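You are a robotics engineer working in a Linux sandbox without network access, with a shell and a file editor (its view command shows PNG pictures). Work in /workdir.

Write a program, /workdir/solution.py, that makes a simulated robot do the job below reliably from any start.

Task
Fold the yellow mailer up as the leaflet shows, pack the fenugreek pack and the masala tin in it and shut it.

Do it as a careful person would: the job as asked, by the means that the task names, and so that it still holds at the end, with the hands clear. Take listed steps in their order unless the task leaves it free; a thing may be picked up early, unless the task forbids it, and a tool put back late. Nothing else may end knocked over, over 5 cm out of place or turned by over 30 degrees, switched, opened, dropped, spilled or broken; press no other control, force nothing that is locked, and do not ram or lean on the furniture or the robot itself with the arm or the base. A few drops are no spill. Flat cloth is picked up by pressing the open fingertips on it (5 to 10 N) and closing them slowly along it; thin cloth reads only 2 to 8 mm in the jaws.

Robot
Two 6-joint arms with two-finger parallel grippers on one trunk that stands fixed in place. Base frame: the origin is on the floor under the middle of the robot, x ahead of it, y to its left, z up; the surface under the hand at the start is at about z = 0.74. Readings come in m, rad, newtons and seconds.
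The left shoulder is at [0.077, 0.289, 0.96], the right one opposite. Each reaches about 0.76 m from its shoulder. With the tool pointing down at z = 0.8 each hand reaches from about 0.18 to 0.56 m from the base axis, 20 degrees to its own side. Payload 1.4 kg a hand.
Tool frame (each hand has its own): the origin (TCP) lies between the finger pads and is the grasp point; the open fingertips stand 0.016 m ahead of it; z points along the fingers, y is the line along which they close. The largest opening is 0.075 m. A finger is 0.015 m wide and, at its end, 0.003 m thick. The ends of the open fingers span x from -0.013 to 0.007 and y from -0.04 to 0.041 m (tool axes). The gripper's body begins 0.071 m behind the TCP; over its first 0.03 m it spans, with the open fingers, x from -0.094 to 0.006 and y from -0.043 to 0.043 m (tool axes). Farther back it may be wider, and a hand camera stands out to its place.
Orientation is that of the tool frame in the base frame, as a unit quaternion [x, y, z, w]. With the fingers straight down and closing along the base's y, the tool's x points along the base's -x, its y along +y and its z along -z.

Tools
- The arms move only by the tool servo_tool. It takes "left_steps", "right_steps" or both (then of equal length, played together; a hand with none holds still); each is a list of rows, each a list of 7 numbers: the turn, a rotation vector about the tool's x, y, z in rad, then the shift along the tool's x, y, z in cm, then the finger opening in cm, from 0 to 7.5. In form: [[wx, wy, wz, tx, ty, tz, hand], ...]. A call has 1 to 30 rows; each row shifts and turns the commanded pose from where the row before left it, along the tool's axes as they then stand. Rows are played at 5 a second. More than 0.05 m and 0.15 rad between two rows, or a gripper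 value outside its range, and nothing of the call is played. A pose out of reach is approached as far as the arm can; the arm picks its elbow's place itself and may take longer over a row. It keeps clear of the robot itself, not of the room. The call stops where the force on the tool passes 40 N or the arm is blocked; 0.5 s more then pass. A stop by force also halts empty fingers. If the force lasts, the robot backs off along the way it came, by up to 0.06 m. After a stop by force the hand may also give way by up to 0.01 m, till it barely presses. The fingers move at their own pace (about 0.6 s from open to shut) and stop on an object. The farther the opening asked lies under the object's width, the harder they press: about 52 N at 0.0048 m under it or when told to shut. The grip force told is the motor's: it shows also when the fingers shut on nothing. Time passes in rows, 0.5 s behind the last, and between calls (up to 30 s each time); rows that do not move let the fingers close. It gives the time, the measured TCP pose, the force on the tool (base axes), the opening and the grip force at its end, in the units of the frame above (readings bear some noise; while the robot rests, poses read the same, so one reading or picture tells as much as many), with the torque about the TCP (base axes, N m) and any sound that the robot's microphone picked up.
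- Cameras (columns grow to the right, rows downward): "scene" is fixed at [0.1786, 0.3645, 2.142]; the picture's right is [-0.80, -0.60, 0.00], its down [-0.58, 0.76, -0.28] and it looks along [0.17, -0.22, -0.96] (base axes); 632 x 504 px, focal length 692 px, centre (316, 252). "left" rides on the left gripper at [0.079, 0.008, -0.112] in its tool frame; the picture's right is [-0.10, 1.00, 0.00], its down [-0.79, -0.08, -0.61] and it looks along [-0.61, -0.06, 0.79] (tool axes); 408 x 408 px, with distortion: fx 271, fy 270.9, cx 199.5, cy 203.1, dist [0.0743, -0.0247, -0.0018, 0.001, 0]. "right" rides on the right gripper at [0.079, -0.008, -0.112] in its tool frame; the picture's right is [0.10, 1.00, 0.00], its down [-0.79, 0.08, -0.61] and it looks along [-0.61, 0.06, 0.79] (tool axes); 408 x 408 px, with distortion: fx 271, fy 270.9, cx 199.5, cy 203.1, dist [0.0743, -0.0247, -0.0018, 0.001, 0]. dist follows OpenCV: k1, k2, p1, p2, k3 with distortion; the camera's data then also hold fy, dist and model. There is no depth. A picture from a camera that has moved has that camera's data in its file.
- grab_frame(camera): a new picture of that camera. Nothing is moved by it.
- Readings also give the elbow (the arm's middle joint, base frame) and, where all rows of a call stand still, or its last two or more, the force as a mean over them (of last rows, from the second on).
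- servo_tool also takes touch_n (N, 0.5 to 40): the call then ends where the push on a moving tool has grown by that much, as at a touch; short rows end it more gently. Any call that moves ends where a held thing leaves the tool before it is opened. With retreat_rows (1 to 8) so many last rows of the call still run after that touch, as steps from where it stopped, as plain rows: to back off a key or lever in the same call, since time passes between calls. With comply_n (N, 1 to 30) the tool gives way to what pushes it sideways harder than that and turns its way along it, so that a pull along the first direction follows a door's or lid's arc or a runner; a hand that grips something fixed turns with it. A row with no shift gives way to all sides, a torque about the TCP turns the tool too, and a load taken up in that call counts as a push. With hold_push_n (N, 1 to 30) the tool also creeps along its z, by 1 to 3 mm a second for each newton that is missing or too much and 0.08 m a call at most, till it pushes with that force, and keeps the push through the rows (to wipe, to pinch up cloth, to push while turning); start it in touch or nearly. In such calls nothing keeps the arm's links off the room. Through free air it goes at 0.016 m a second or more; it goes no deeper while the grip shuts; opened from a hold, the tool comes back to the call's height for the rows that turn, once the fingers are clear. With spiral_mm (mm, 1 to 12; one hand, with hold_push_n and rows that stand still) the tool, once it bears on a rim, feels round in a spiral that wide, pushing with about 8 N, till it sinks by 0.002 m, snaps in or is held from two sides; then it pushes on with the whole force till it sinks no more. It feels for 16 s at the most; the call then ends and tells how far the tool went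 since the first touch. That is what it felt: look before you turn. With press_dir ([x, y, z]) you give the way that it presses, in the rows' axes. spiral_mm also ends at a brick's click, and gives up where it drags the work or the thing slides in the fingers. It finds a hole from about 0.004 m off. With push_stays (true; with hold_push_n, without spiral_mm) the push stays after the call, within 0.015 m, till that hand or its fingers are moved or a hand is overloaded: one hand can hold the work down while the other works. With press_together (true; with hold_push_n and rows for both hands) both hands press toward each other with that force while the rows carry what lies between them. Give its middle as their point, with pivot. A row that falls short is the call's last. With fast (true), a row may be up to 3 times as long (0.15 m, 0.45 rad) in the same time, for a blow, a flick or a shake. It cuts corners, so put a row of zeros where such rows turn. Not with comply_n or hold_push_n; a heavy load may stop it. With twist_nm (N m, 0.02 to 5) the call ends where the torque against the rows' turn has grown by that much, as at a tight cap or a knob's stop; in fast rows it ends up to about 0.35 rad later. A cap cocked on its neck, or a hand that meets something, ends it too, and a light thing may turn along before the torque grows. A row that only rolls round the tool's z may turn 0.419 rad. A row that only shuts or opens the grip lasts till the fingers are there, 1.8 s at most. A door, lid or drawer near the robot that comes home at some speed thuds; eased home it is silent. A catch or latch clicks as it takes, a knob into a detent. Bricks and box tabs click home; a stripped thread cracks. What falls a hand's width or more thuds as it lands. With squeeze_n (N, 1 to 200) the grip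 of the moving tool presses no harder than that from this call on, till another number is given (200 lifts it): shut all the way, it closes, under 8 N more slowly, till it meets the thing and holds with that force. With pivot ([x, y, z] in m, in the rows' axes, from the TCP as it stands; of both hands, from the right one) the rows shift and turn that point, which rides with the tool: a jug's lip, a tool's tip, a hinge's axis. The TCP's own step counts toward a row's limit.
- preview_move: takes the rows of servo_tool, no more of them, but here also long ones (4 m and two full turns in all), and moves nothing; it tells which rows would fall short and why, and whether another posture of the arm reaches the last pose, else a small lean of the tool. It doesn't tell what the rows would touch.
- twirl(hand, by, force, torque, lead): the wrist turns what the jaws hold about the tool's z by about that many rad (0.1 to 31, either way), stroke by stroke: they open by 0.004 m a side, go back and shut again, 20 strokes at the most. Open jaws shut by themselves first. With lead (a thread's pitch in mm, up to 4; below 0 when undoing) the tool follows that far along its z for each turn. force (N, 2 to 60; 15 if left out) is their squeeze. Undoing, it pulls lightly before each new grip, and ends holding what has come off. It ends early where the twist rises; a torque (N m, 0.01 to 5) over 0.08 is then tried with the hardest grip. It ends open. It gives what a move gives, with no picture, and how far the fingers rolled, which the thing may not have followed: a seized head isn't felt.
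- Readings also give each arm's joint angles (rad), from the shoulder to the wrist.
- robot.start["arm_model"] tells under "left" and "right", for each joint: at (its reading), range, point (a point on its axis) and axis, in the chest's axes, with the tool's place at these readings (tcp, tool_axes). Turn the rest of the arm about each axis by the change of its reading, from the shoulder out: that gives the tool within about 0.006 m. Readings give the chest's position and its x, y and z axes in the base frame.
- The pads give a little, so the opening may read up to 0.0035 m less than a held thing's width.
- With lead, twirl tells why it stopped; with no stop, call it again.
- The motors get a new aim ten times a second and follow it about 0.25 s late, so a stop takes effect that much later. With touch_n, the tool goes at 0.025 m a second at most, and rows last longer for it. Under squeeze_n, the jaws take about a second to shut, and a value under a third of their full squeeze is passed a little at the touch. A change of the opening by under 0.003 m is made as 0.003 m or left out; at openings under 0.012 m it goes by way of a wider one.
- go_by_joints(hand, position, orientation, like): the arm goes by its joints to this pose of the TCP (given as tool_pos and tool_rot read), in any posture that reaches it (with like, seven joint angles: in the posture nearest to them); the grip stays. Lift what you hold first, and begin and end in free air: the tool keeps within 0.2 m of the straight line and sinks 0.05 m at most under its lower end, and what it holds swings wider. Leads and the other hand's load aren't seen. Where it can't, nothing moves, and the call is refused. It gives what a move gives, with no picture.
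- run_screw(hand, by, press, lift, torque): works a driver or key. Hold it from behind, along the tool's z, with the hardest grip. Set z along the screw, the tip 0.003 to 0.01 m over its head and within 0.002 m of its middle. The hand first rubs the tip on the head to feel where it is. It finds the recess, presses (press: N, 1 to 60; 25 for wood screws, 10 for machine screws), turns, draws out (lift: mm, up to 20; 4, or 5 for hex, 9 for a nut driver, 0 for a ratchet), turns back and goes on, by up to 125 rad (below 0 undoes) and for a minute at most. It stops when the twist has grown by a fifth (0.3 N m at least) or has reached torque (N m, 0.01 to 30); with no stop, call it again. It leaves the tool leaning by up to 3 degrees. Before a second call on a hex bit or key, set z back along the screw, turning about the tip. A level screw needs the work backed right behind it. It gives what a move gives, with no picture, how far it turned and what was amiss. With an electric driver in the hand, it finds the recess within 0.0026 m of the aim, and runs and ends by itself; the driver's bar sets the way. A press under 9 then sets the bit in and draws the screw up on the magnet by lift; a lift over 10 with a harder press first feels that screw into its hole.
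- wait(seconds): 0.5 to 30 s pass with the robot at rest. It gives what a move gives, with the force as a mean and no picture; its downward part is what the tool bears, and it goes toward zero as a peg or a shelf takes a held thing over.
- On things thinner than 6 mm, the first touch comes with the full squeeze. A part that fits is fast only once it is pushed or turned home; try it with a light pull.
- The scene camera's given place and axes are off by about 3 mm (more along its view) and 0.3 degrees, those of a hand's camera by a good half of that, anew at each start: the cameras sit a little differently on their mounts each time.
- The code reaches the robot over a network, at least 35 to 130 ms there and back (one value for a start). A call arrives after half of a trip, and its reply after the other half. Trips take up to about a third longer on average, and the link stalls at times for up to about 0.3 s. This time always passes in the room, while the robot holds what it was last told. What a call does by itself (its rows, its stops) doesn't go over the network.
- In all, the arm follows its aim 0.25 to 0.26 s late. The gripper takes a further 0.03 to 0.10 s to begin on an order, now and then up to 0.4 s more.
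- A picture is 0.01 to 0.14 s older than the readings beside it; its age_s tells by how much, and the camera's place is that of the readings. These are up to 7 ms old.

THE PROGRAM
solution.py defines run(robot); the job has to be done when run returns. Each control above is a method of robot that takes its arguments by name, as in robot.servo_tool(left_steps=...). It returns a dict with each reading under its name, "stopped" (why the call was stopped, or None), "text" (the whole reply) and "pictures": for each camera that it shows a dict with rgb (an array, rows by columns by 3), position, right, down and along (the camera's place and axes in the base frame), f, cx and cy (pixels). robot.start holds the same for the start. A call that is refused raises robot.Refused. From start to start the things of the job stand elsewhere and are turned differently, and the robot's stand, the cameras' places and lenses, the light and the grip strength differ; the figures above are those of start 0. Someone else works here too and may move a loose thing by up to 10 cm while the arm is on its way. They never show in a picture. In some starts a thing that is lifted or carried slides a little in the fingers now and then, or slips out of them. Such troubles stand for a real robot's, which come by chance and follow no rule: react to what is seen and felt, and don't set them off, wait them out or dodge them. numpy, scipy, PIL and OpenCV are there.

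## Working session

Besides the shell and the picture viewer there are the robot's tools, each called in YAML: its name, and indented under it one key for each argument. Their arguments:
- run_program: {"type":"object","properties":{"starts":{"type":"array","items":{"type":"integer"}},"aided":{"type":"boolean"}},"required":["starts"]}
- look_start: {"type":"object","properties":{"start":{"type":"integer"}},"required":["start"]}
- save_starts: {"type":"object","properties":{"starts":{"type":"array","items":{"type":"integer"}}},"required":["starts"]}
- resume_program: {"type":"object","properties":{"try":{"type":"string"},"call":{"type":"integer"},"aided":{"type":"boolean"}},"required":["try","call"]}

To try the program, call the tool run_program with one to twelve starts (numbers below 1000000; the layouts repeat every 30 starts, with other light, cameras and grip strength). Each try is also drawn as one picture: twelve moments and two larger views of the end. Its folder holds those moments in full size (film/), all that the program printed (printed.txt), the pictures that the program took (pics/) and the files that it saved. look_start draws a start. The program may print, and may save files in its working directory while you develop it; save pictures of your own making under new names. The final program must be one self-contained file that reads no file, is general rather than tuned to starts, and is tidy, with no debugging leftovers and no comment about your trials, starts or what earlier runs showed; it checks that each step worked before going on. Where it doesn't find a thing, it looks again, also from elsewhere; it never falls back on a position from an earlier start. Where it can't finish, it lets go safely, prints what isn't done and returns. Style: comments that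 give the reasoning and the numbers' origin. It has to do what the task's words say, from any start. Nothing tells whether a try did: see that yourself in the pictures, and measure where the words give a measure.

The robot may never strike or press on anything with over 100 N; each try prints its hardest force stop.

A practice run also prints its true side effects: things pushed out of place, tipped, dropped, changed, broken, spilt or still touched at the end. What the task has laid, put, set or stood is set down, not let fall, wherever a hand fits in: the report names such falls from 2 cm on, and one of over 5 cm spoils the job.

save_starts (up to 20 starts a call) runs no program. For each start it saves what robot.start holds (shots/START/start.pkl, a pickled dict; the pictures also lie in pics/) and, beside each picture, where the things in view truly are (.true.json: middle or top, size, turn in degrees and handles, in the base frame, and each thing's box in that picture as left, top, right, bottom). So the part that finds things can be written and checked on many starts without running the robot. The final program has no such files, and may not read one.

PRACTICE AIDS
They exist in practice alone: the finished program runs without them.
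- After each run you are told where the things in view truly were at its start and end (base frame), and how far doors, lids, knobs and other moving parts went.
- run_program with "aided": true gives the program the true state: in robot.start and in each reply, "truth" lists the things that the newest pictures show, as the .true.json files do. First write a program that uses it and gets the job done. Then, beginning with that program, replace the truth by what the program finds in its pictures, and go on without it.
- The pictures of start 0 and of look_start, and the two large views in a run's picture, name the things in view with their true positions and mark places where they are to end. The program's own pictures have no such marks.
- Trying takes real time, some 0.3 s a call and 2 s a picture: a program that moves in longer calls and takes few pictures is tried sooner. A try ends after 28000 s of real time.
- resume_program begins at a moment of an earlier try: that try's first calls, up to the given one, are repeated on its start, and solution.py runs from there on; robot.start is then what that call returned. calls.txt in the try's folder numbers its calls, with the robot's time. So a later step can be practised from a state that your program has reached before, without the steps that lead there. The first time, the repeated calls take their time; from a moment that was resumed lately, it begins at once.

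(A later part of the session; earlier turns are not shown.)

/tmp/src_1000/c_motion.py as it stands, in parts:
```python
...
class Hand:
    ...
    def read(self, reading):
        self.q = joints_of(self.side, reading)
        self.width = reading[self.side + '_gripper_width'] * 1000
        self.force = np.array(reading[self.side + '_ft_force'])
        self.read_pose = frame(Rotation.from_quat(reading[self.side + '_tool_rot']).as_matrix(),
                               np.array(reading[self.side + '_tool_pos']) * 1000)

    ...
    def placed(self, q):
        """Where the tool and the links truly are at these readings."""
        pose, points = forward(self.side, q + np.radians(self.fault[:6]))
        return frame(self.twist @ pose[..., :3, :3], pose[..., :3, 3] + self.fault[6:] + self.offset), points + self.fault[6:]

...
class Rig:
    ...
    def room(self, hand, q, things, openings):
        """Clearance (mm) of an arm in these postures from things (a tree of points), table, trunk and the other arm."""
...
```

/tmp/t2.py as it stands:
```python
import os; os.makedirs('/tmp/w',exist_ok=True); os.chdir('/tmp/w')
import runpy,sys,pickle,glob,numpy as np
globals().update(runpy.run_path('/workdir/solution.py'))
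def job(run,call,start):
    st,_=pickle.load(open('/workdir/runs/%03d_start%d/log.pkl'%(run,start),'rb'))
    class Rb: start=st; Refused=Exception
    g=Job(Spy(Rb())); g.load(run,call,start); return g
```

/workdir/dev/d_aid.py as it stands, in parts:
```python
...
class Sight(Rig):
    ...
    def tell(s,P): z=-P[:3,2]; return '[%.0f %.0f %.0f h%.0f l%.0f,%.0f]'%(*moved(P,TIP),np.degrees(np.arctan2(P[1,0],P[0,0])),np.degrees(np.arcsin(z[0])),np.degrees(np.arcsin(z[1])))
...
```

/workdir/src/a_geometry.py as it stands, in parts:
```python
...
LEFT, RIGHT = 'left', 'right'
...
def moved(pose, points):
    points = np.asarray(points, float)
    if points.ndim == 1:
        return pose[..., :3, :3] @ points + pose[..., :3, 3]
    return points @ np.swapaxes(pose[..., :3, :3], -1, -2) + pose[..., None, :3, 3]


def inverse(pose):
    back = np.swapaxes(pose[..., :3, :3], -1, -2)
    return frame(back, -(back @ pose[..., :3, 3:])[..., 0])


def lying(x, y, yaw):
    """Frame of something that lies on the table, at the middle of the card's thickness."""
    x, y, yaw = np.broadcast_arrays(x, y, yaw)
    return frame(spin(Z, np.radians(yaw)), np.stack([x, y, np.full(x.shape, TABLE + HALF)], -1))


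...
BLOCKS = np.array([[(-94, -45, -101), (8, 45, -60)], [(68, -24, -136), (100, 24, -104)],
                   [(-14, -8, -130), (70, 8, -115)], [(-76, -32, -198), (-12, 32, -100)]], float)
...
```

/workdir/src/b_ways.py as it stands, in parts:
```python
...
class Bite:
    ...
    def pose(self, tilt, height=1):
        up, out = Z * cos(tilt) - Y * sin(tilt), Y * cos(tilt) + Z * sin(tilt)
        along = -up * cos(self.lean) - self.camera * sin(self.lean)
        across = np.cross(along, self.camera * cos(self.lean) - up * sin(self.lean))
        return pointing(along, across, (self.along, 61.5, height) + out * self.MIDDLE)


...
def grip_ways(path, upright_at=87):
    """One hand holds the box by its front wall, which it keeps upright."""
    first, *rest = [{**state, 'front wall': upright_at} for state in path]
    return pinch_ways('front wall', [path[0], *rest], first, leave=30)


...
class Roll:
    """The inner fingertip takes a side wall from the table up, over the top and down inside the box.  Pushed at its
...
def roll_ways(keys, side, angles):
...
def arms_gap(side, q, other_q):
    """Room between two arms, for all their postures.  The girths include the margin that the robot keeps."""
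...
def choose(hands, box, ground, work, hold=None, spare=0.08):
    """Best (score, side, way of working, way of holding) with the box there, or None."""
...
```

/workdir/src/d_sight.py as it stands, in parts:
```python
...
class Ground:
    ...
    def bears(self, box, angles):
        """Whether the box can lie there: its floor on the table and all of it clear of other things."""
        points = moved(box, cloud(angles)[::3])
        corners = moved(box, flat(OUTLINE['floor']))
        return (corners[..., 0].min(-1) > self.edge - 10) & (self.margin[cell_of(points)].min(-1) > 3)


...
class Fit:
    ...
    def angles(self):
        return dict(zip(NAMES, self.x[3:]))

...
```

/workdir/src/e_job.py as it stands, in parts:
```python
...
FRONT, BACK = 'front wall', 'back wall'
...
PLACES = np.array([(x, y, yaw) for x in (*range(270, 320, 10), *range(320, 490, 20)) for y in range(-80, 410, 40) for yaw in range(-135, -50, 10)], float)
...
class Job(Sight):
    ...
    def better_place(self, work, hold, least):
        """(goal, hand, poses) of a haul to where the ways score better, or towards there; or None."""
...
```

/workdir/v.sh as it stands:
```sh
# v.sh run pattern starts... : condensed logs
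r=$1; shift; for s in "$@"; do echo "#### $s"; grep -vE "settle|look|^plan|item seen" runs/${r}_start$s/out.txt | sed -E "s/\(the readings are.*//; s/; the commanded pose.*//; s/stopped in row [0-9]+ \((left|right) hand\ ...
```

run_program:
  starts: [1,13,14,19,10]
  aided: true

```text
start 1: the program ran to its end; ended at 191 s after 115 calls; force stops 0; side effects: none; picture: runs/090_start1/film.png
truly, at the start (base frame, m): yellow mailer middle [0.367, 0.189, 0.741], turned -80.0 degrees; fenugreek pack middle [0.497, -0.226, 0.758], turned 131.0 degrees; yellow mailer inside top [0.371, 0.19, 0.743], turned -80.0 degrees; masala tin middle [0.567, -0.164, 0.758], turned 131.0 degrees; yellow mailer front wall middle [0.276, 0.172, 0.741], turned to 0.0 degrees (shut 90.0, open 0.0); yellow mailer right front ear middle [0.3, 0.047, 0.741], turned to -0.0 degrees (shut 90.0, open 0.0); yellow mailer left front ear middle [0.254, 0.298, 0.741], turned to -0.0 degrees (shut 90.0, open 0.0); yellow mailer right outer wall middle [0.391, 0.056, 0.741], turned to 0.0 degrees (shut 90.0, open 0.0); yellow mailer left outer wall middle [0.343, 0.322, 0.741], turned to 0.0 degrees (shut 90.0, open 0.0); yellow mailer back wall middle [0.459, 0.206, 0.741], turned to -0.0 degrees (shut 90.0, open 0.0); yellow mailer right wall top middle [0.398, 0.022, 0.741], turned to 0.0 degrees (shut 90.0, open 0.0); yellow t-shirt middle [0.583, -0.441, 0.772], its own corners (two of the hem, then the upper outer ends) [[0.504, -0.445, 0.741], [0.576, -0.437, 0.741], [0.632, -0.539, 0.741], [0.528, -0.364, 0.741]], the middle of its top edge [0.667, -0.464, 0.745], 21% lying open; yellow mailer left wall top middle [0.337, 0.356, 0.741], turned to 0.0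 degrees (shut 90.0, open 0.0); yellow mailer right inner wall middle [0.404, -0.012, 0.741], turned to 0.0 degrees (shut 90.0, open 0.0); yellow mailer right back ear middle [0.48, 0.08, 0.741], turned to 0.0 degrees (shut 90.0, open 0.0); yellow mailer left back ear middle [0.435, 0.331, 0.741], turned to 0.0 degrees (shut 90.0, open 0.0)
truly, at the end (base frame, m): yellow mailer middle [0.35, 0.189, 0.767], turned -105.0 degrees; fenugreek pack middle [0.497, -0.226, 0.758], turned 131.0 degrees; yellow mailer inside top [0.354, 0.188, 0.767], turned -105.0 degrees; masala tin middle [0.567, -0.164, 0.758], turned 131.0 degrees; yellow mailer left front ear middle [0.335, 0.326, 0.823], turned to -1.1 degrees (shut 90.0, open 0.0); yellow mailer right inner wall middle [0.297, -0.008, 0.769], turned to 0.4 degrees (shut 90.0, open 0.0); yellow mailer right wall top middle [0.306, 0.025, 0.768], turned to 0.3 degrees (shut 90.0, open 0.0); yellow mailer right back ear middle [0.4, 0.044, 0.742], turned to 0.4 degrees (shut 90.0, open 0.0); yellow mailer front wall middle [0.302, 0.202, 0.824], turned to 76.5 degrees (shut 90.0, open 0.0); yellow mailer right lid wing middle [0.493, 0.031, 0.742], turned to 0.1 degrees (shut 90.0, open 0.0); yellow mailer right outer wall middle [0.315, 0.059, 0.768], turned to 0.5 degrees (shut 90.0, open 0.0); yellow mailer right front ear middle [0.268, 0.08, 0.823], turned to -1.1 degrees (shut 90.0, open 0.0); bamboo board middle [0.532, -0.195, 0.744], turned 131.0 degrees; yellow mailer left outer wall middle [0.386, 0.32, 0.768], turned to -0.0 degrees (shut 90.0, open 0.0); yellow mailer left wall top middle [0.395, 0.353, 0.768], turned to 0.8 degrees (shut 90.0, open 0.0); yellow mailer left inner wall middle [0.404, 0.386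, 0.768], turned to 0.6 degrees (shut 90.0, open 0.0)
truly, parts that move: yellow mailer front wall turns from 90 (shut) to 0 (open) degrees: 0 at the start, 0 to 139.1 on the way, 76.5 at the end; yellow mailer right front ear turns from 90 (shut) to 0 (open) degrees: -0 at the start, -6.5 to 0.3 on the way, -1.1 at the end; yellow mailer left front ear turns from 90 (shut) to 0 (open) degrees: -0 at the start, -6.5 to 1.1 on the way, -1.1 at the end; yellow mailer right outer wall turns from 90 (shut) to 0 (open) degrees: 0 at the start, -4.7 to 2.2 on the way, 0.5 at the end; yellow mailer left outer wall turns from 90 (shut) to 0 (open) degrees: 0 at the start, 0 to 2.2 on the way, -0 at the end; yellow mailer back wall turns from 90 (shut) to 0 (open) degrees: -0 at the start, -0 to 62.7 on the way, 24.7 at the end; yellow mailer right wall top turns from 90 (shut) to 0 (open) degrees: 0 at the start, 0 to 1.5 on the way, 0.3 at the end; yellow mailer left wall top turns from 90 (shut) to 0 (open) degrees: 0 at the start, 0 to 0.8 on the way, 0.8 at the end

start 13: the program ran to its end; ended at 1315 s after 636 calls; force stops 1, the hardest at 40 N; side effects: none; picture: runs/090_start13/film.png
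truly, at the start (base frame, m): yellow mailer middle [0.293, 0.253, 0.741], turned -91.0 degrees; fenugreek pack middle [0.415, -0.17, 0.758], turned 179.0 degrees; yellow mailer inside top [0.297, 0.253, 0.743], turned -91.0 degrees; masala tin middle [0.416, -0.076, 0.758], turned 179.0 degrees; yellow t-shirt middle [0.533, -0.391, 0.772], its own corners (two of the hem, then the upper outer ends) [[0.454, -0.395, 0.741], [0.526, -0.387, 0.741], [0.582, -0.489, 0.741], [0.478, -0.314, 0.741]], the middle of its top edge [0.617, -0.414, 0.745], 21% lying open; yellow mailer back wall middle [0.386, 0.252, 0.741], turned to -0.0 degrees (shut 90.0, open 0.0); yellow mailer front wall middle [0.2, 0.255, 0.741], turned to 0.0 degrees (shut 90.0, open 0.0); yellow mailer left outer wall middle [0.296, 0.388, 0.741], turned to 0.0 degrees (shut 90.0, open 0.0); yellow mailer right outer wall middle [0.291, 0.118, 0.741], turned to 0.0 degrees (shut 90.0, open 0.0); yellow mailer left back ear middle [0.387, 0.379, 0.741], turned to 0.0 degrees (shut 90.0, open 0.0); yellow mailer left front ear middle [0.204, 0.383, 0.741], turned to -0.0 degrees (shut 90.0, open 0.0); yellow mailer right back ear middle [0.382, 0.124, 0.741], turned to 0.0 degrees (shut 90.0, open 0.0); yellow mailer left wall top middle [0.296, 0.423, 0.741], turned to 0.0 degrees (shut 90.0, open 0.0); yellow mailer right front ear middle [0.199, 0.128, 0.741], turned to -0.0 degrees (shut 90.0, open 0.0); yellow mailer lid middle [0.478, 0.25, 0.741], turned to -0.0 degrees (shut 90.0, open 0.0); yellow mailer right wall top middle [0.29, 0.084, 0.741], turned to 0.0 degrees (shut 90.0, open 0.0)
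truly, at the end (base frame, m): bamboo board middle [0.413, -0.125, 0.744], turned 180.0 degrees; yellow mailer left wall top middle [0.366, 0.259, 0.805], turned to 88.9 degrees (shut 90.0, open 0.0); yellow mailer right wall top middle [0.347, 0.059, 0.804], turned to 91.3 degrees (shut 90.0, open 0.0); yellow mailer left front ear middle [0.331, 0.262, 0.772], turned to 89.5 degrees (shut 90.0, open 0.0); yellow mailer right outer wall middle [0.346, 0.056, 0.773], turned to 89.6 degrees (shut 90.0, open 0.0); yellow mailer right lid wing middle [0.348, 0.067, 0.779], turned to 89.1 degrees (shut 90.0, open 0.0); yellow mailer right inner wall middle [0.347, 0.063, 0.773], turned to 88.0 degrees (shut 90.0, open 0.0); yellow mailer left lid wing middle [0.365, 0.251, 0.779], turned to 89.1 degrees (shut 90.0, open 0.0); yellow mailer left outer wall middle [0.366, 0.262, 0.773], turned to 89.6 degrees (shut 90.0, open 0.0); yellow mailer left inner wall middle [0.365, 0.255, 0.774], turned to 90.4 degrees (shut 90.0, open 0.0); yellow mailer lid middle [0.356, 0.159, 0.802], turned to 91.1 degrees (shut 90.0, open 0.0); yellow mailer front wall middle [0.294, 0.165, 0.773], turned to 89.3 degrees (shut 90.0, open 0.0); yellow mailer tuck flap middle [0.298, 0.164, 0.772], turned to 88.7 degrees (shut 90.0, open 0.0); yellow mailer back wall middle [0.417, 0.153, 0.773], turned to 91.1 degrees (shut 90.0, open 0.0); yellow t-shirt middle [0.533, -0.391, 0.772], its own corners (two of the hem, then the upper outer ends) [[0.454, -0.395, 0.741], [0.526, -0.387, 0.741], [0.582, -0.489, 0.741], [0.478, -0.314, 0.741]], the middle of its top edge [0.617, -0.414, 0.745], 21% lying open
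truly, parts that move: yellow mailer back wall turns from 90 (shut) to 0 (open) degrees: -0 at the start, -0 to 146.4 on the way, 91.1 at the end; yellow mailer front wall turns from 90 (shut) to 0 (open) degrees: 0 at the start, 0 to 135.3 on the way, 89.3 at the end; yellow mailer left outer wall turns from 90 (shut) to 0 (open) degrees: 0 at the start, 0 to 90.4 on the way, 89.6 at the end; yellow mailer right outer wall turns from 90 (shut) to 0 (open) degrees: 0 at the start, -2.5 to 90.4 on the way, 89.6 at the end; yellow mailer left back ear turns from 90 (shut) to 0 (open) degrees: 0 at the start, -23.4 to 137 on the way, 89.5 at the end; yellow mailer left front ear turns from 90 (shut) to 0 (open) degrees: -0 at the start, -1.3 to 134.4 on the way, 89.5 at the end; yellow mailer right back ear turns from 90 (shut) to 0 (open) degrees: 0 at the start, -23.5 to 141 on the way, 89.5 at the end; yellow mailer left wall top turns from 90 (shut) to 0 (open) degrees: 0 at the start, 0 to 98.3 on the way, 88.9 at the end

start 14: the program ran to its end; ended at 858 s after 422 calls; force stops 0; side effects: none; picture: runs/090_start14/film.png
truly, at the start (base frame, m): yellow mailer middle [0.416, 0.345, 0.741], turned -95.0 degrees; fenugreek pack middle [0.427, 0.004, 0.758], turned 14.0 degrees; yellow mailer inside top [0.419, 0.344, 0.743], turned -95.0 degrees; masala tin middle [0.45, -0.087, 0.758], turned 14.0 degrees; yellow mailer front wall middle [0.323, 0.353, 0.741], turned to 0.0 degrees (shut 90.0, open 0.0); yellow mailer left front ear middle [0.336, 0.48, 0.741], turned to -0.0 degrees (shut 90.0, open 0.0); yellow mailer right front ear middle [0.312, 0.226, 0.741], turned to -0.0 degrees (shut 90.0, open 0.0); yellow mailer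 left outer wall middle [0.428, 0.479, 0.741], turned to 0.0 degrees (shut 90.0, open 0.0); yellow mailer right outer wall middle [0.403, 0.21, 0.741], turned to 0.0 degrees (shut 90.0, open 0.0); yellow mailer back wall middle [0.508, 0.336, 0.741], turned to -0.0 degrees (shut 90.0, open 0.0); yellow mailer left wall top middle [0.431, 0.514, 0.741], turned to 0.0 degrees (shut 90.0, open 0.0); yellow mailer right wall top middle [0.4, 0.175, 0.741], turned to 0.0 degrees (shut 90.0, open 0.0); yellow mailer left back ear middle [0.519, 0.463, 0.741], turned to 0.0 degrees (shut 90.0, open 0.0); yellow mailer right back ear middle [0.495, 0.209, 0.741], turned to 0.0 degrees (shut 90.0, open 0.0); yellow mailer left inner wall middle [0.435, 0.548, 0.741], turned to 0.0 degrees (shut 90.0, open 0.0); yellow mailer right inner wall middle [0.396, 0.141, 0.741], turned to 0.0 degrees (shut 90.0, open 0.0)
truly, at the end (base frame, m): yellow mailer middle [0.422, 0.26, 0.741], turned -92.0 degrees; fenugreek pack middle [0.447, -0.007, 0.758], turned 9.0 degrees; yellow mailer inside top [0.426, 0.26, 0.743], turned -92.0 degrees; masala tin middle [0.462, -0.099, 0.758], turned 9.0 degrees; yellow mailer left wall top middle [0.425, 0.36, 0.805], turned to 79.6 degrees (shut 90.0, open 0.0); yellow mailer left lid wing middle [0.493, 0.373, 0.865], turned to 1.1 degrees (shut 90.0, open 0.0); yellow mailer right lid wing middle [0.485, 0.143, 0.865], turned to 1.3 degrees (shut 90.0, open 0.0); yellow mailer left front ear middle [0.39, 0.361, 0.773], turned to 89.5 degrees (shut 90.0, open 0.0); yellow mailer right inner wall middle [0.416, 0.078, 0.805], turned to 1.1 degrees (shut 90.0, open 0.0); yellow mailer tuck flap middle [0.493, 0.258, 0.952], turned to 0.4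 degrees (shut 90.0, open 0.0); yellow mailer left inner wall middle [0.425, 0.356, 0.775], turned to 99.6 degrees (shut 90.0, open 0.0); yellow mailer left outer wall middle [0.425, 0.363, 0.773], turned to 89.6 degrees (shut 90.0, open 0.0); yellow mailer lid middle [0.489, 0.258, 0.864], turned to 0.3 degrees (shut 90.0, open 0.0); yellow mailer left back ear middle [0.461, 0.359, 0.773], turned to 89.5 degrees (shut 90.0, open 0.0); yellow mailer front wall middle [0.359, 0.262, 0.773], turned to 87.3 degrees (shut 90.0, open 0.0); bamboo board middle [0.454, -0.053, 0.744], turned 9.0 degrees
truly, parts that move: yellow mailer front wall turns from 90 (shut) to 0 (open) degrees: 0 at the start, 0 to 140 on the way, 87.3 at the end; yellow mailer left front ear turns from 90 (shut) to 0 (open) degrees: -0 at the start, -7.8 to 141.5 on the way, 89.5 at the end; yellow mailer right front ear turns from 90 (shut) to 0 (open) degrees: -0 at the start, -7.8 to 134.6 on the way, 82.4 at the end; yellow mailer left outer wall turns from 90 (shut) to 0 (open) degrees: 0 at the start, -0.8 to 90.4 on the way, 89.6 at the end; yellow mailer right outer wall turns from 90 (shut) to 0 (open) degrees: 0 at the start, -1.7 to 89 on the way, 38.2 at the end; yellow mailer back wall turns from 90 (shut) to 0 (open) degrees: -0 at the start, -0.1 to 145 on the way, 87.1 at the end; yellow mailer left wall top turns from 90 (shut) to 0 (open) degrees: 0 at the start, 0 to 95.4 on the way, 79.6 at the end; yellow mailer right wall top turns from 90 (shut) to 0 (open) degrees: 0 at the start, -0.2 to 6.8 on the way, 1 at the end

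start 19: the program ran to its end; ended at 203 s after 119 calls; force stops 0; side effects: none; picture: runs/090_start19/film.png
truly, at the start (base frame, m): yellow mailer middle [0.354, 0.083, 0.741], turned -92.0 degrees; fenugreek pack middle [0.507, -0.314, 0.758], turned -88.0 degrees; yellow mailer inside top [0.358, 0.083, 0.743], turned -92.0 degrees; masala tin middle [0.413, -0.318, 0.758], turned -88.0 degrees; yellow mailer front wall middle [0.261, 0.086, 0.741], turned to 0.0 degrees (shut 90.0, open 0.0); yellow mailer right front ear middle [0.258, -0.042, 0.741], turned to -0.0 degrees (shut 90.0, open 0.0); yellow mailer right outer wall middle [0.35, -0.052, 0.741], turned to 0.0 degrees (shut 90.0, open 0.0); yellow mailer left front ear middle [0.266, 0.213, 0.741], turned to -0.0 degrees (shut 90.0, open 0.0); yellow mailer right inner wall middle [0.348, -0.121, 0.741], turned to 0.0 degrees (shut 90.0, open 0.0); yellow mailer right wall top middle [0.349, -0.087, 0.741], turned to 0.0 degrees (shut 90.0, open 0.0); yellow mailer left outer wall middle [0.358, 0.218, 0.741], turned to 0.0 degrees (shut 90.0, open 0.0); yellow mailer back wall middle [0.447, 0.08, 0.741], turned to -0.0 degrees (shut 90.0, open 0.0); bamboo board middle [0.46, -0.316, 0.744], turned -88.0 degrees; yellow mailer right back ear middle [0.442, -0.047, 0.741], turned to 0.0 degrees (shut 90.0, open 0.0); yellow mailer left wall top middle [0.359, 0.253, 0.741], turned to 0.0 degrees (shut 90.0, open 0.0); yellow mailer left back ear middle [0.45, 0.208, 0.741], turned to 0.0 degrees (shut 90.0, open 0.0)
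truly, at the end (base frame, m): yellow mailer middle [0.36, 0.081, 0.767], turned -89.0 degrees; yellow mailer inside top [0.364, 0.081, 0.766], turned -89.0 degrees; masala tin middle [0.413, -0.318, 0.758], turned -88.0 degrees; yellow mailer right front ear middle [0.31, -0.047, 0.821], turned to -1.1 degrees (shut 90.0, open 0.0); yellow mailer left front ear middle [0.307, 0.208, 0.821], turned to -1.1 degrees (shut 90.0, open 0.0); yellow mailer right inner wall middle [0.363, -0.123, 0.767], turned to 0.6 degrees (shut 90.0, open 0.0); yellow mailer right wall top middle [0.362, -0.089, 0.767], turned to 0.9 degrees (shut 90.0, open 0.0); yellow mailer right outer wall middle [0.362, -0.054, 0.767], turned to 0.0 degrees (shut 90.0, open 0.0); yellow mailer left inner wall middle [0.358, 0.285, 0.768], turned to 1.0 degrees (shut 90.0, open 0.0); yellow mailer left wall top middle [0.358, 0.251, 0.767], turned to 1.2 degrees (shut 90.0, open 0.0); yellow mailer right back ear middle [0.448, -0.045, 0.742], turned to 0.9 degrees (shut 90.0, open 0.0); yellow mailer left outer wall middle [0.358, 0.216, 0.767], turned to 0.0 degrees (shut 90.0, open 0.0); yellow mailer front wall middle [0.309, 0.08, 0.822], turned to 76.8 degrees (shut 90.0, open 0.0); yellow mailer right lid wing middle [0.542, -0.032, 0.742], turned to 0.5 degrees (shut 90.0, open 0.0); yellow mailer back wall middle [0.448, 0.082, 0.742], turned to 23.7 degrees (shut 90.0, open 0.0); bamboo board middle [0.46, -0.316, 0.744], turned -88.0 degrees
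truly, parts that move: yellow mailer front wall turns from 90 (shut) to 0 (open) degrees: 0 at the start, 0 to 139.1 on the way, 76.8 at the end; yellow mailer right front ear turns from 90 (shut) to 0 (open) degrees: -0 at the start, -6.6 to -0 on the way, -1.1 at the end; yellow mailer right outer wall turns from 90 (shut) to 0 (open) degrees: 0 at the start, -1.2 to 0.8 on the way, 0 at the end; yellow mailer left front ear turns from 90 (shut) to 0 (open) degrees: -0 at the start, -6.6 to 0.3 on the way, -1.1 at the end; yellow mailer right inner wall turns from 90 (shut) to 0 (open) degrees: 0 at the start, 0 to 0.6 on the way, 0.6 at the end; yellow mailer right wall top turns from 90 (shut) to 0 (open) degrees: 0 at the start, 0 to 1.1 on the way, 0.9 at the end; yellow mailer left outer wall turns from 90 (shut) to 0 (open) degrees: 0 at the start, 0 to 2.2 on the way, 0 at the end; yellow mailer back wall turns from 90 (shut) to 0 (open) degrees: -0 at the start, -0 to 62.1 on the way, 23.7 at the end

start 10: the program ran to its end; ended at 167 s after 100 calls; force stops 0; side effects: none; picture: runs/090_start10/film.png
truly, at the start (base frame, m): yellow mailer middle [0.498, 0.187, 0.741], turned -65.0 degrees; fenugreek pack middle [0.527, -0.17, 0.758], turned -81.0 degrees; yellow mailer inside top [0.501, 0.188, 0.743], turned -65.0 degrees; masala tin middle [0.434, -0.185, 0.758], turned -81.0 degrees; yellow mailer left inner wall middle [0.411, 0.371, 0.741], turned to 0.0 degrees (shut 90.0, open 0.0); yellow mailer left wall top middle [0.425, 0.34, 0.741], turned to 0.0 degrees (shut 90.0, open 0.0); yellow mailer left front ear middle [0.36, 0.263, 0.741], turned to -0.0 degrees (shut 90.0, open 0.0); yellow mailer left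 outer wall middle [0.44, 0.309, 0.741], turned to 0.0 degrees (shut 90.0, open 0.0); yellow mailer left back ear middle [0.526, 0.341, 0.741], turned to 0.0 degrees (shut 90.0, open 0.0); bamboo board middle [0.48, -0.177, 0.744], turned -81.0 degrees
truly, at the end (base frame, m): yellow mailer middle [0.416, 0.175, 0.77], turned -103.0 degrees; fenugreek pack middle [0.527, -0.17, 0.758], turned -81.0 degrees; yellow mailer inside top [0.42, 0.174, 0.769], turned -103.0 degrees; masala tin middle [0.434, -0.185, 0.758], turned -81.0 degrees; yellow mailer right inner wall middle [0.371, -0.024, 0.77], turned to 0.0 degrees (shut 90.0, open 0.0); yellow mailer left front ear middle [0.398, 0.31, 0.827], turned to -1.1 degrees (shut 90.0, open 0.0); yellow mailer right wall top middle [0.378, 0.009, 0.77], turned to 0.0 degrees (shut 90.0, open 0.0); yellow mailer front wall middle [0.37, 0.185, 0.828], turned to 76.9 degrees (shut 90.0, open 0.0); bamboo board middle [0.48, -0.177, 0.744], turned -81.0 degrees; yellow mailer right outer wall middle [0.386, 0.043, 0.77], turned to 0.1 degrees (shut 90.0, open 0.0); yellow mailer right back ear middle [0.471, 0.032, 0.742], turned to 0.3 degrees (shut 90.0, open 0.0); yellow mailer right front ear middle [0.341, 0.061, 0.827], turned to -0.9 degrees (shut 90.0, open 0.0); yellow mailer right lid wing middle [0.565, 0.023, 0.742], turned to 0.0 degrees (shut 90.0, open 0.0); yellow mailer left outer wall middle [0.446, 0.306, 0.77], turned to 0.0 degrees (shut 90.0, open 0.0); yellow mailer left wall top middle [0.454, 0.34, 0.77], turned to 0.9 degrees (shut 90.0, open 0.0); yellow mailer left inner wall middle [0.462, 0.374, 0.771], turned to 0.8 degrees (shut 90.0, open 0.0)
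truly, parts that move: yellow mailer left inner wall turns from 90 (shut) to 0 (open) degrees: 0 at the start, 0 to 0.8 on the way, 0.8 at the end; yellow mailer left wall top turns from 90 (shut) to 0 (open) degrees: 0 at the start, 0 to 1.3 on the way, 0.9 at the end; yellow mailer left front ear turns from 90 (shut) to 0 (open) degrees: -0 at the start, -6.7 to -0 on the way, -1.1 at the end; yellow mailer left outer wall turns from 90 (shut) to 0 (open) degrees: 0 at the start, -0.9 to 2.3 on the way, 0 at the end; yellow mailer left back ear turns from 90 (shut) to 0 (open) degrees: 0 at the start, -4.3 to 1.3 on the way, 1.1 at the end; yellow mailer front wall turns from 90 (shut) to 0 (open) degrees: 0 at the start, 0 to 139.2 on the way, 76.9 at the end; yellow mailer left lid wing turns from 90 (shut) to 0 (open) degrees: 0 at the start, 0 to 0 on the way, 0 at the end; yellow mailer back wall turns from 90 (shut) to 0 (open) degrees: -0 at the start, -0 to 62.4 on the way, 26.8 at the end
```

```bash
cd /workdir; G='^zzz' H=32 W=140 sh v.sh 090 1 19 10
```

```text
#### 1
9 == t=13 [367. 189. -80.] B(8 6 -0)
-- back wall not lifted 0
 engaged -0.5 51.6
 engaged 1.5 48.4
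 engaged -2 54.8
37 l 119 74 26 F 1 1 12 w54 BW=62 RBE=-5
 levered 62 54.4
39 l 117 87 20 F -1 -2 5 w55 ROW=-2 BW=39 RBE=-3
40 l 119 92 28 F 1 0 -2 w59 B(2 3 1) tilt2 ROW=-5 BW=28 RBE=-2
41 l 119 87 61 F 0 -1 -2 w75 B(5 5 1) tilt16 B=16 ROW=0 BW=25
46 == t=74 [373.9 184.7 -78. ] B(5 4 1) tilt26 B=26
-- front wall not lifted 0
-- raise_front 120
50 r 76 -90 47 F 1 -2 2 w2 B(8 -10 0) tilt1 B=0 FW=68 BW=24
51 r 68 -38 38 F 2 -5 9 w2 B(2 4 -2) FW=120
53 r 65 -64 48 F -1 2 7 w2 B(1 2 -1) tilt1 FW=89
54 r 93 -57 81 F -2 4 -0 w26 B(3 1 -1) tilt23 B=23 FW=68
58 == t=98 [361.1 183.5 -84. ] B(-1 -13 -6) tilt23 FW=64
-- front wall not up 0
-- raise_front 140
drag [361.1 183.5 -84. ] [ 360.  200. -105.]
63 l 65 -44 88 F -2 -4 -0 w2 B(-0 -2 -0) tilt25 B=25 FW=78 BW=25
65 l 56 -26 132 F 1 -0 -2 w26 B(0 2 2) tilt26 FW=70
69 == t=121 [ 361.9  199.4 -103. ] B(0 2 2) tilt26
73 r 87 -62 60 F -1 -0 2 w2 B(20 3 0) tilt6 B=0 FW=85 LOW=2
74 r 72 -28 22 F 4 -4 9 w2 B(2 12 -4) FW=139 RFE=-4 LFE=-4 LOW=-0
75 wait B(2 12 -4) RFE=-6 LFE=-6
76 r 76 -61 38 F -4 1 4 w2 B(5 6 -1) tilt2 FW=88 RFE=-1 LFE=-1 ROW=2 RBE=0
77 r 85 -62 83 F -4 0 -0 w26 B(12 -13 -2) tilt25 B=25 FW=77 ROW=0
81 == t=152 [ 344.4  190.5 -105. ] B(13 -15 -2) tilt25
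-- lid not lifted 0
-- lift_lid 136
#### 19
10 == t=17 [354.  83. -92.] B(-3 6 -0)
-- back wall not lifted 0
 engaged -0.5 50.7
 engaged 1.5 48.5
 engaged -2 49.8
 engaged 0.5 55.3
45 r 118 72 28 F 0 -3 14 w55 BW=62 RBE=-5
 levered 62 54.9
47 r 118 86 23 F 0 -2 6 w55 B(1 2 1) BW=39 RBE=-3
48 r 117 93 31 F 1 -0 0 w59 B(-0 7 1) tilt26 B=26 BW=26 RBE=1
49 r 113 97 66 F -0 1 -2 w75 B(-0 4 1) B=0
53 == t=82 [359.  81. -90.] B(-0 4 1)
-- front wall not lifted 0
-- tip 25.5
58 l 57 157 2 F -1 -3 1 w0 tilt26 B=26
64 == t=105 [359.8  81.  -90. ] tilt26
-- front wall not lifted 1
-- raise_front 100
68 l 17 -85 56 F -1 -0 2 w3 B(-5 -4 -1) tilt5 B=0 FW=62 BW=24
69 l 22 -54 50 F -4 -1 17 w2 B(-4 -2 0) FW=100
71 l 22 -65 51 F -3 1 11 w2 B(-4 -2 0) FW=88
72 l 8 -60 87 F 1 -1 -1 w26 B(-2 14 3) tilt16 B=16 FW=57
78 == t=143 [371.1  85.8 -88. ] B(-5 11 2) tilt23 B=23 FW=55
-- front wall not up 0
-- raise_front 140
82 r 38 -78 61 F -1 1 2 w3 B(24 -14 0) tilt5 B=0 FW=82 LOW=2
83 r 15 -24 29 F 1 -6 10 w3 B(-3 3 -1) FW=139 RFE=-5 LFE=-5 LOW=-0
84 wait B(-3 3 -1) RFE=-7 LFE=-7
85 r 21 -68 44 F -1 2 5 w3 B(5 -6 0) FW=89 RFE=-1 LFE=-1
86 r 43 -60 85 F -2 2 -1 w26 B(5 -6 0) tilt6 FW=81
90 == t=168 [354.7  80.9 -89. ] B(4 -17 -1) tilt24 B=24 FW=77
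-- lid not lifted 0
#### 10
9 == t=11 [498. 187. -65.] B(2 -8 -1)
-- back wall not lifted 0
 engaged -0.5 55.2
20 l -118 72 28 F 0 0 11 w55 B(0 -2 0) LBE=-4 BW=62
 levered 62 54.9
22 l -119 86 23 F -0 -2 7 w55 LBE=-3 BW=39
23 l -119 91 28 F -0 -1 -1 w59 tilt25 B=25 LBE=1 BW=27
28 == t=41 [497.7 186.7 -66. ] tilt25
-- front wall not lifted 0
-- raise_front 120
33 l 14 -88 49 F -1 -3 3 w3 B(-7 -8 -1) tilt2 B=0 FW=66 BW=24 ROW=2
34 l 20 -37 43 F -3 -3 10 w3 FW=120
36 l 22 -64 50 F -1 3 9 w3 FW=88
37 l 8 -57 86 F 2 2 -0 w26 B(0 3 2) tilt17 B=17 FW=69
41 == t=68 [492.  233.2 -73. ] B(-45 14 -7) tilt26 B=26 BW=27
-- front wall not up 0
-- raise_front 140
drag [492.  233.2 -73. ] [ 400.  200. -115.]
46 l 57 -38 97 F -1 -5 0 w3 B(2 -4 0) tilt28 B=28 FW=78
48 l 31 -22 132 F 2 -5 0 w26 B(-7 6 -1) tilt28 FW=69
52 == t=90 [ 408.5  204.2 -116. ] B(-7 6 -1) tilt28
57 r 75 -49 60 F 2 0 1 w2 B(23 12 1) tilt7 B=7 LOW=2 FW=90
58 r 61 -29 19 F 4 -2 7 w2 B(7 14 -3) B=0 LFE=-5 LOW=-0 FW=139 BW=25 RFE=-4 ROW=0
59 wait B(7 14 -3) LFE=-7 RFE=-7
60 r 60 -61 36 F -4 1 3 w2 B(4 6 -0) tilt2 LFE=-1 FW=88 RFE=-1 ROW=2
61 r 69 -63 82 F -5 -0 -0 w26 B(14 -17 4) tilt25 B=25 FW=77
65 == t=119 [ 409.5  176.5 -103. ] B(24 13 13) tilt27 B=27 ROW=0
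-- lid not lifted 0
-- lift_lid 136
TROUBLE the card leaves no room for the hand
72 == t=134 [ 409.5  176.5 -103. ] tilt27
-- lid not lifted 1
```

```bash
cd /workdir; G='^[0-9]+ [lr] ' H=100 W=150 sh v.sh 090 13 14 | grep -v '^-- \(tip\|raise_front\|lift_lid\)'
```

```text
#### 13
9 == t=14 [293. 253. -91.] 
-- back wall not lifted 0
 engaged -0.5 55.4
 levered 42 55.4
29 == t=45 [295.7 244.  -91. ] B(9 3 0) tilt12
-- back wall not lifted 1
 engaged -0.5 54.2
 levered 42 54.2
45 == t=72 [299. 243. -90.] B(1 3 1)
-- front wall not lifted 0
60 == t=114 [296. 245. -91.] B(-2 -3 -1)
-- front wall not lifted 1
72 == t=137 [298.2 245.3 -91. ] B(-0 2 0) tilt42
-- front wall not lifted 2
drag [298.2 245.3 -91. ] [320. 240. -91.]
82 == t=154 [348.2 233.2 -87. ] B(6 28 4) tilt42
95 == t=179 [362.8 235.6 -86. ] B(-2 15 1) tilt26 B=26 FW=55
-- front wall not up 0
drag [362.8 235.6 -86. ] [320. 200. -55.]
106 == t=197 [325.8 203.8 -56. ] B(0 7 -1) tilt35
TROUBLE the jaws shut on nothing
117 == t=213 [350.4 221.  -47. ] B(-0 30 9) tilt36
-- lid in the way 0
TROUBLE the card leaves no room for the hand
123 == t=222 [350.4 221.  -47. ] tilt36
-- front wall not up 1
137 == t=255 [348. 224. -48.] B(-4 0 -1)
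-- lid not lifted 0
drag [348. 224. -48.] [ 380.  240. -115.]
150 == t=290 [ 376.  240. -115.] B(2 -4 0)
165 == t=326 [ 375.  240. -115.] 
-- back wall not up 0
180 == t=360 [ 367.  247. -119.] B(-3 -10 -4)
-- back wall not up 1
196 == t=395 [ 357.  256. -123.] B(-3 -13 -4)
-- back wall not up 2
211 == t=429 [ 352.  260. -125.] B(-1 -6 -2)
-- left front ear not in 0
drag [ 352.  260. -125.] [340. 240. -95.]
221 == t=450 [344. 239. -96.] B(1 4 -1)
237 == t=492 [344. 239. -96.] 
-- left back ear not in 0
drag [344. 239. -96.] [340. 240. -65.]
248 == t=510 [341. 241. -65.] 
265 == t=558 [341. 241. -65.] 
-- right front ear not in 0
280 == t=596 [341. 241. -65.] 
-- right back ear not in 0
295 == t=630 [341. 241. -65.] 
-- right wall not lifted 0
drag [341. 241. -65.] [460. 200. -65.]
307 == t=651 [458. 195. -65.] B(4 -4 0)
330 == t=690 [448. 196. -66.] B(-5 -4 0)
-- left wall not lifted 0
drag [448. 196. -66.] [380. 240. -75.]
343 == t=716 [381. 240. -75.] 
364 == t=760 [371. 231. -76.] B(6 -7 -2)
-- right wall not locked 0
nudge ('flap', (68, 265)) [68 151 184 h-83 l65,-20]
393 !! ['heard: click, click']
394 !! ['LIMIT 40 N 
TROUBLE the right arm was stopped: LIMIT 40 N 
402 == t=832 [355. 232. -77.] B(-5 -6 -1) L=0
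-- left wall not locked 0
drag [355. 232. -77.] [400. 240. -85.]
413 == t=855 [396. 239. -85.] B(1 -4 -0)
nudge ('left wing', (-134, 195)) [-134 53 134 h0 l-0,-10]
441 !! ['heard: click, click']
456 == t=933 [388. 211. -85.] B(27 -9 -0) BW=89
-- fenugreek pack not packed 0
drag [388. 211. -85.] [ 380.  200. -115.]
468 == t=957 [ 373.  201. -115.] B(2 -7 0)
 holds 52.6
492 == t=1007 [ 373.  201. -115.] 
-- masala tin not packed 0
 holds 51.9
516 == t=1047 [ 373.  201. -115.] 
-- right wing not folded 0
532 == t=1090 [ 377.  211. -112.] B(-10 3 3)
-- right wing not folded 1
548 == t=1128 [ 373.  213. -112.] 
-- left wing not folded 0
drag [ 373.  213. -112.] [360. 240. -95.]
560 == t=1154 [358. 238. -96.] B(2 -2 -1)
576 == t=1195 [352. 223. -95.] B(15 -3 1)
-- flap not bent 0
585 !! ['the left forearm leant on something, up to 5 N']
587 !! ['the left forearm leant on something, up to 25 N']
588 !! ['the left forearm leant on something, up to 23 N']
594 == t=1243 [347. 225. -93.] B(-1 6 1)
-- shut 0
drag [347. 225. -93.] [360. 160. -95.]
606 == t=1264 [358. 162. -95.] B(-2 -2 0)
#### 14
9 == t=13 [416. 345. -95.] B(-5 -5 1)
-- back wall not lifted 0
 engaged -0.5 51.8
 engaged 1.5 48.6
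 engaged -2 50.8
 engaged 0.5 55.4
39 !! ['the held thing left the tool
 levered 62 47.2
TROUBLE the jaws got no hold
46 == t=85 [401. 340. -93.] B(-1 -6 1)
-- back wall not lifted 1
 engaged -0.5 51.5
 engaged 1.5 47.9
 engaged -2 55.1
 levered 62 55.1
86 == t=150 [402. 341. -95.] B(-3 1 -2)
-- front wall not lifted 0
96 == t=169 [403.3 341.6 -95. ] tilt27
-- front wall not lifted 1
108 == t=199 [372.1 346.6 -97. ] B(-2 -31 -2) tilt23 B=23 FW=65
-- front wall not up 0
drag [372.1 346.6 -97. ] [ 360.  280. -105.]
119 == t=219 [ 360.   279.5 -104. ] tilt26
125 wait B(5 8 -2) LFE=-8 RFE=-8
131 == t=250 [ 363.  275. -104.] B(4 4 -0)
-- lid not lifted 0
147 == t=286 [ 356.  279. -107.] B(-2 -8 -3)
-- back wall not up 0
162 == t=313 [ 345.  282. -111.] B(0 -11 -4)
-- back wall not up 1
177 == t=342 [ 338.  284. -113.] B(1 -7 -2)
-- left front ear not in 0
drag [ 338.  284. -113.] [ 340.  240. -115.]
188 == t=367 [ 336.  241. -115.] B(1 -4 0)
204 == t=410 [ 336.  241. -115.] 
-- left back ear not in 0
drag [ 336.  241. -115.] [ 340.  240. -105.]
215 == t=433 [ 333.  242. -105.] B(-0 -7 0)
230 == t=473 [ 333.  242. -104.] 
-- right front ear not in 0
drag [ 333.  242. -104.] [420. 320. -95.]
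242 == t=498 [416. 318. -96.] B(2 -4 -1)
257 == t=533 [415. 318. -96.] 
-- right back ear not in 0
272 == t=569 [417. 318. -95.] B(-0 2 1)
-- right wall not lifted 0
drag [417. 318. -95.] [ 480.  320. -115.]
283 == t=591 [ 476.  321. -115.] B(1 -4 0)
307 == t=642 [ 470.  323. -113.] B(1 -4 1)
-- left wall not lifted 0
drag [ 470.  323. -113.] [480. 240. -65.]
319 == t=667 [480. 242. -64.] B(-2 1 1)
341 == t=711 [472. 220. -63.] B(16 -18 1)
-- right wall not locked 0
342 !! ['left hand out of reach, approached as far as the arm can: row 28 (row 28: the arm would meet the other arm; short by 0.009 m and 0.122 rad)']
344 !! ['left hand out of reach, approached as far as the arm can: row 2 (row 2: the arm would meet the other arm; short by 0.004 m and 0.035 rad)']
348 !! ['left hand out of reach, approached as far as the arm can: row 1 (row 1: the arm would meet the other arm; short by 0.023 m and 0.052 rad)']
TROUBLE the left arm was stopped: out of reach
350 !! ['right hand out of reach, approached as far as the arm can: row 6 (row 6: the arm would meet the other arm; short by 0.021 m and 0.017 rad)']
357 == t=734 [480. 214. -63.] 
-- left wall not locked 0
drag [480. 214. -63.] [440. 280. -95.]
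369 == t=758 [437. 280. -95.] B(0 -3 0)
nudge ('flap', (-68, 265)) [-68 164 180 h44 l-40,-25]
398 !! ['heard: click, click']
415 == t=849 [422. 260. -92.] B(21 -6 3) BW=87
-- right wall not locked 1
TROUBLE no way to get at it
422 == t=857 [422. 260. -92.] 
TROUBLE right wall not locked
```

```bash
cd /workdir; for s in 13 14; do sed -n '/^-- lid not lifted 0/,/^-- left front ear/p' runs/090_start$s/out.txt | grep -v 'settle\|look' | cut -c1-150; done; sed -n '/^-- flap not bent/,/^-- shut/p' runs/090_start13/out.txt | cut -c1-170;  sed -n '/^-- right wall not locked 0/,/^-- left wall not/p' runs/090_start14/out.txt | cut -c1-170
```

```text
-- lid not lifted 0
-- lift_lid 136
drag [348. 224. -48.] [ 380.  240. -115.]
144 l -53 -7 40 F 2 0 -1 w3 B(7 32 -67) FW=80
145 l 15 -66 90 F 1 0 -1 w26 B(2 -4 0) FW=78
150 == t=290 [ 376.  240. -115.] B(2 -4 0)
plan 1.46 right room 19 [-158 20 2 h-59 l-29,-10] [130 183 69 h-49 l45,30]
157 r 122 -42 85 F 2 2 3 w0 RLW=11
158 r 122 -43 84 F 1 3 3 w0 LBE=-2 RBE=-2
159 r 154 156 131 F -0 -1 -2 w0 BW=75 L=1 RLW=2
165 == t=326 [ 375.  240. -115.] 
-- back wall not up 0
plan 0.60 right room 5 [-158 20 2 h-59 l-29,-10] [82 91 45 h-68 l38,30]
172 r 92 15 32 F -0 4 6 w0 B(-3 -10 -4) BW=138 LBE=-5 RBE=-4
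173 r 93 10 26 F 1 3 14 w0 B(-3 -10 -4) BW=144 LBE=-18 RBE=-18
174 r 111 105 61 F -5 4 -1 w0 B(-3 -10 -4) BW=83 LBE=-5 RBE=-5
180 == t=360 [ 367.  247. -119.] B(-3 -10 -4)
-- back wall not up 1
plan 0.96 right room 6 [-158 20 2 h-59 l-29,-10] [82 84 48 h-72 l30,30]
187 r 94 15 22 F 1 5 9 w0 B(-3 -12 -4) BW=141 LBE=-9 RBE=-12
188 r 96 13 18 F 1 5 13 w0 B(-3 -12 -4) BW=144 LBE=-18 RBE=-20
189 r 103 96 75 F -5 2 -1 w0 B(-3 -13 -4) BW=84 LBE=-6 RBE=-7
196 == t=395 [ 357.  256. -123.] B(-3 -13 -4)
-- back wall not up 2
plan 0.86 right room 6 [-158 20 2 h-59 l-29,-10] [82 83 48 h-72 l30,30]
203 r 93 19 26 F 3 6 8 w0 B(-1 -6 -2) BW=142 LBE=-12 RBE=-12
204 r 94 16 22 F 1 7 13 w0 B(-1 -6 -2) BW=146 LBE=-23 RBE=-24
205 r 104 97 78 F -4 1 -0 w0 B(-1 -6 -2) BW=86 LBE=-9 RBE=-10
211 == t=429 [ 352.  260. -125.] B(-1 -6 -2)
-- left front ear not in 0
-- lid not lifted 0
-- lift_lid 136
plan 1.06 right room 18 [-158 20 2 h-59 l-29,-10] [130 195 43 h-59 l58,20]
139 r 120 -42 88 F 1 1 3 w0 B(-2 -8 -3) RLW=8
141 r 162 139 129 F -4 5 -2 w0 B(-2 -8 -3) BW=72 RLW=2
147 == t=286 [ 356.  279. -107.] B(-2 -8 -3)
-- back wall not up 0
plan 0.78 right room 4 [-158 0 2 h-59 l-29,-10] [82 93 43 h-65 l45,30]
154 r 93 16 30 F -1 5 6 w0 B(0 -11 -4) BW=138 LBE=-4 RBE=-3
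155 r 94 10 23 F 3 2 11 w0 B(0 -11 -4) BW=143 LBE=-15 RBE=-15
156 r 116 100 56 F -3 4 -2 w0 B(0 -11 -4) BW=82 LBE=-2 RBE=-2
162 == t=313 [ 345.  282. -111.] B(0 -11 -4)
-- back wall not up 1
plan 0.83 right room 6 [-158 0 2 h-59 l-29,-10] [82 85 48 h-68 l38,30]
169 r 92 18 32 F 1 5 7 w0 B(1 -7 -2) BW=140 LBE=-6 RBE=-6
170 r 94 14 25 F 2 5 12 w0 B(1 -7 -2) BW=145 LBE=-20 RBE=-20
171 r 110 102 66 F -4 3 -1 w0 B(1 -7 -2) BW=84 LBE=-6 RBE=-6
177 == t=342 [ 338.  284. -113.] B(1 -7 -2)
-- left front ear not in 0
-- flap not bent 0
plan 0.90 right room 4 [-66 -64 80 h179 l-15,-3] [65 67 214 h-2 l60,1]
585 !! ['the left forearm leant on something, up to 5 N']
585 r 65 49 184 F 5 -2 3 w2 BW=87 L=-5 TF=97
587 !! ['the left forearm leant on something, up to 25 N']
587 r 65 56 193 F 4 -3 -0 w10 B(-1 6 2) tilt5 BW=89 FW=86 L=2 TF=72
588 !! ['the left forearm leant on something, up to 23 N']
588 r 106 46 216 F -2 2 1 w26 B(-1 4 2) FW=89 L=-5 TF=87
589 l -67 -55 88 F 0 1 -1 w26 B(-1 6 1) L=2 TF=56
594 == t=1243 [347. 225. -93.] B(-1 6 1)
-- shut 0
-- right wall not locked 0
plan -0.80 right room 4 [-86 -77 77 h178 l-30,-3] [192 -8 59 h-118 l33,-38]
342 !! ['left hand out of reach, approached as far as the arm can: row 28 (row 28: the arm would meet the other arm; short by 0.009 m and 0.122 rad)']
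344 !! ['left hand out of reach, approached as far as the arm can: row 2 (row 2: the arm would meet the other arm; short by 0.004 m and 0.035 rad)']
348 !! ['left hand out of reach, approached as far as the arm can: row 1 (row 1: the arm would meet the other arm; short by 0.023 m and 0.052 rad)']
349 l -101 -85 79 F -1 0 -2 w44 
TROUBLE the left arm was stopped: out of reach
350 !! ['right hand out of reach, approached as far as the arm can: row 6 (row 6: the arm would meet the other arm; short by 0.021 m and 0.017 rad)']
351 r -52 -214 213 F 2 -1 -1 w75 
352 l -123 -80 125 F 1 -1 -2 w64 
357 == t=734 [480. 214. -63.] 
-- left wall not locked 0
```

```bash
cd /workdir; cat > /tmp/t8.py <<'E'
exec(open('/tmp/t2.py').read())
for n in (585,587):
    g=job(90,n,13); B=inverse(g.box)
    for s,h in g.hands.items():
        P,pt=h.placed(h.q); print(n,s,g.tell(B@P),moved(B,pt).round().tolist(),np.degrees(h.q).round())
    print(arms_gap(LEFT,g.hands[LEFT].q,g.hands[RIGHT].q), arms_gap(RIGHT,g.hands[RIGHT].q,g.hands[LEFT].q))
    print(moved(B@g.hands[RIGHT].pose(),BLOCKS.mean(1)).round().tolist())
g=job(90,349,14); B=inverse(g.box)
for s,h in g.hands.items():
    P,pt=h.placed(h.q); print(s,g.tell(B@P),pt.round().tolist(),P[:3,3].round(),np.degrees(h.q).round(),h.fault)
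print(arms_gap(LEFT,g.hands[LEFT].q,g.hands[RIGHT].q), arms_gap(RIGHT,g.hands[RIGHT].q,g.hands[LEFT].q))
E
python3 /tmp/t8.py; grep -n '^58[3-8]' runs/090_start13/calls.txt | cut -c1-200; ls runs/090_start13/film
```

```text
585 left [-59 -66 32 h180 l-14,0] [[-55.0, -244.0, 216.0], [-56.0, -236.0, 479.0], [-60.0, -66.0, 293.0], [-60.0, -66.0, 219.0], [-62.0, -0.0, 219.0]] [ -2.   2. 149.  25.  16.  89.]
585 right [65 49 184 h60 l60,-30] [[522.0, -239.0, 218.0], [361.0, -160.0, 412.0], [266.0, -114.0, 183.0], [200.0, -81.0, 183.0], [200.0, -81.0, 249.0]] [ 60.  43. 125. -78.   3. -90.]
45.15940550320198 41.59774968945209
[[126.0, -38.0, 184.0], [224.0, 53.0, 182.0], [198.0, 3.0, 183.0], [185.0, -73.0, 184.0]]
587 left [-59 -59 41 h-178 l-15,-2] [[-55.0, -244.0, 216.0], [-55.0, -244.0, 480.0], [-61.0, -65.0, 302.0], [-61.0, -64.0, 228.0], [-63.0, 2.0, 229.0]] [ -2.   0. 148.  26.  17.  87.]
587 right [65 56 193 h54 l59,-20] [[523.0, -238.0, 218.0], [432.0, -182.0, 460.0], [257.0, -73.0, 314.0], [199.0, -37.0, 285.0], [178.0, -24.0, 346.0]] [ 54.  24. 114. -25. -11. -60.]
52.352639589421756 44.633269198989524
[[126.0, -8.0, 253.0], [224.0, 66.0, 201.0], [198.0, 27.0, 231.0], [184.0, -32.0, 280.0]]
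left [-101 -85 79 h-177 l-30,-2] [[82.0, 302.0, 956.0], [107.0, 303.0, 1219.0], [313.0, 309.0, 1073.0], [333.0, 309.0, 1001.0], [396.0, 311.0, 1019.0]] [355. 271. 836.] [  2.   6. 134.  24.  27.  62.] [-0.6 -0.2 -0.1  0.9 -1.5 -4.1  2.1  1.9 -3.8]
right [-50 -212 213 h-46 l-11,-42] [[75.0, -277.0, 959.0], [108.0, -96.0, 1148.0], [152.0, 151.0, 1178.0], [156.0, 176.0, 1108.0], [167.0, 237.0, 1130.0]] [258. 161. 967.] [80. 44. 52. 61. 41. 14.] [-0.3  0.1  0.8  2.4  0.  -2.8 11.4  3.4 -0.9]
-13.769294670654574 -13.769294670654574
583:583 1214.2 s servo_tool
584:584 1217.0 s servo_tool
585:585 1222.8 s servo_tool
586:586 1227.3 s wait
587:587 1230.5 s servo_tool
588:588 1232.3 s servo_tool
00_0s.png
01_50s.png
02_154s.png
03_255s.png
04_429s.png
05_558s.png
06_716s.png
07_902s.png
08_1007s.png
09_1090s.png
10_1243s.png
11_1315s.png
```

```bash
cd /workdir; cat > /tmp/t8.py <<'E'
exec(open('/tmp/t2.py').read())
g=job(90,415,14); print({k:round(v) for k,v in g.angles.items() if abs(v)>2},g.ground.edge)
side=RIGHT; wing=side+' wing'
for lid in ({BACK: 88, 'lid': 4, wing: 2},{BACK:88,'lid':9,wing:5}):
    work = roll_ways(Roll.OVER, side, {**g.angles, FRONT: 87, **lid}); hold = grip_ways([g.angles] + [stage[0] for stage in work.stages[2:]])
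    print(len(work.poses),work.room.round(),len(hold.poses),[(d.keys[-1,-1],d.ahead) for d in work.details])
    P=PLACES[g.ground.bears(lying(*PLACES.T),g.angles)]; P=P[(P[:,0]%40==0)&(P[:,2]%20==15)]; R=[]
    for p in P:
        c=choose(g.hands,lying(*p),g.ground,work,hold,.13)
        if c: R.append((round(c[0],1),c[1][0],*map(int,p)))
    print(len(P),len(R),sorted(R)[::-1][:12]); print(g.better_place(work,hold,-9) is not None)
E
python3 /tmp/t8.py
```

```text
{'front wall': 87, 'left front ear': 90, 'right front ear': 82, 'left outer wall': 90, 'right outer wall': 38, 'back wall': 87, 'left wall top': 80, 'left back ear': 90, 'right back ear': 82, 'left inner wall': 100} 248.0
12 [ 2.  6.  5.  4. 10.  2. 10.  5.  5.  9.  5.  1.] 47 [(np.float64(-24.0), -31), (np.float64(-24.0), -24), (np.float64(-24.0), -15), (np.float64(-16.0), -31), (np.float64(-16.0), -24), (np.float64(-8.0), -38), (np.float64(-8.0), -31), (np.float64(-8.0), -24), (np.float64(0.0), -38), (np.float64(0.0), -31), (np.float64(12.0), -38), (np.float64(24.0), -38)]
57 0 []
False
9 [2. 6. 4. 4. 2. 8. 5. 2. 4.] 47 [(np.float64(-24.0), -31), (np.float64(-24.0), -24), (np.float64(-16.0), -31), (np.float64(-16.0), -24), (np.float64(-8.0), -38), (np.float64(-8.0), -31), (np.float64(0.0), -38), (np.float64(0.0), -31), (np.float64(12.0), -38)]
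57 0 []
False
```

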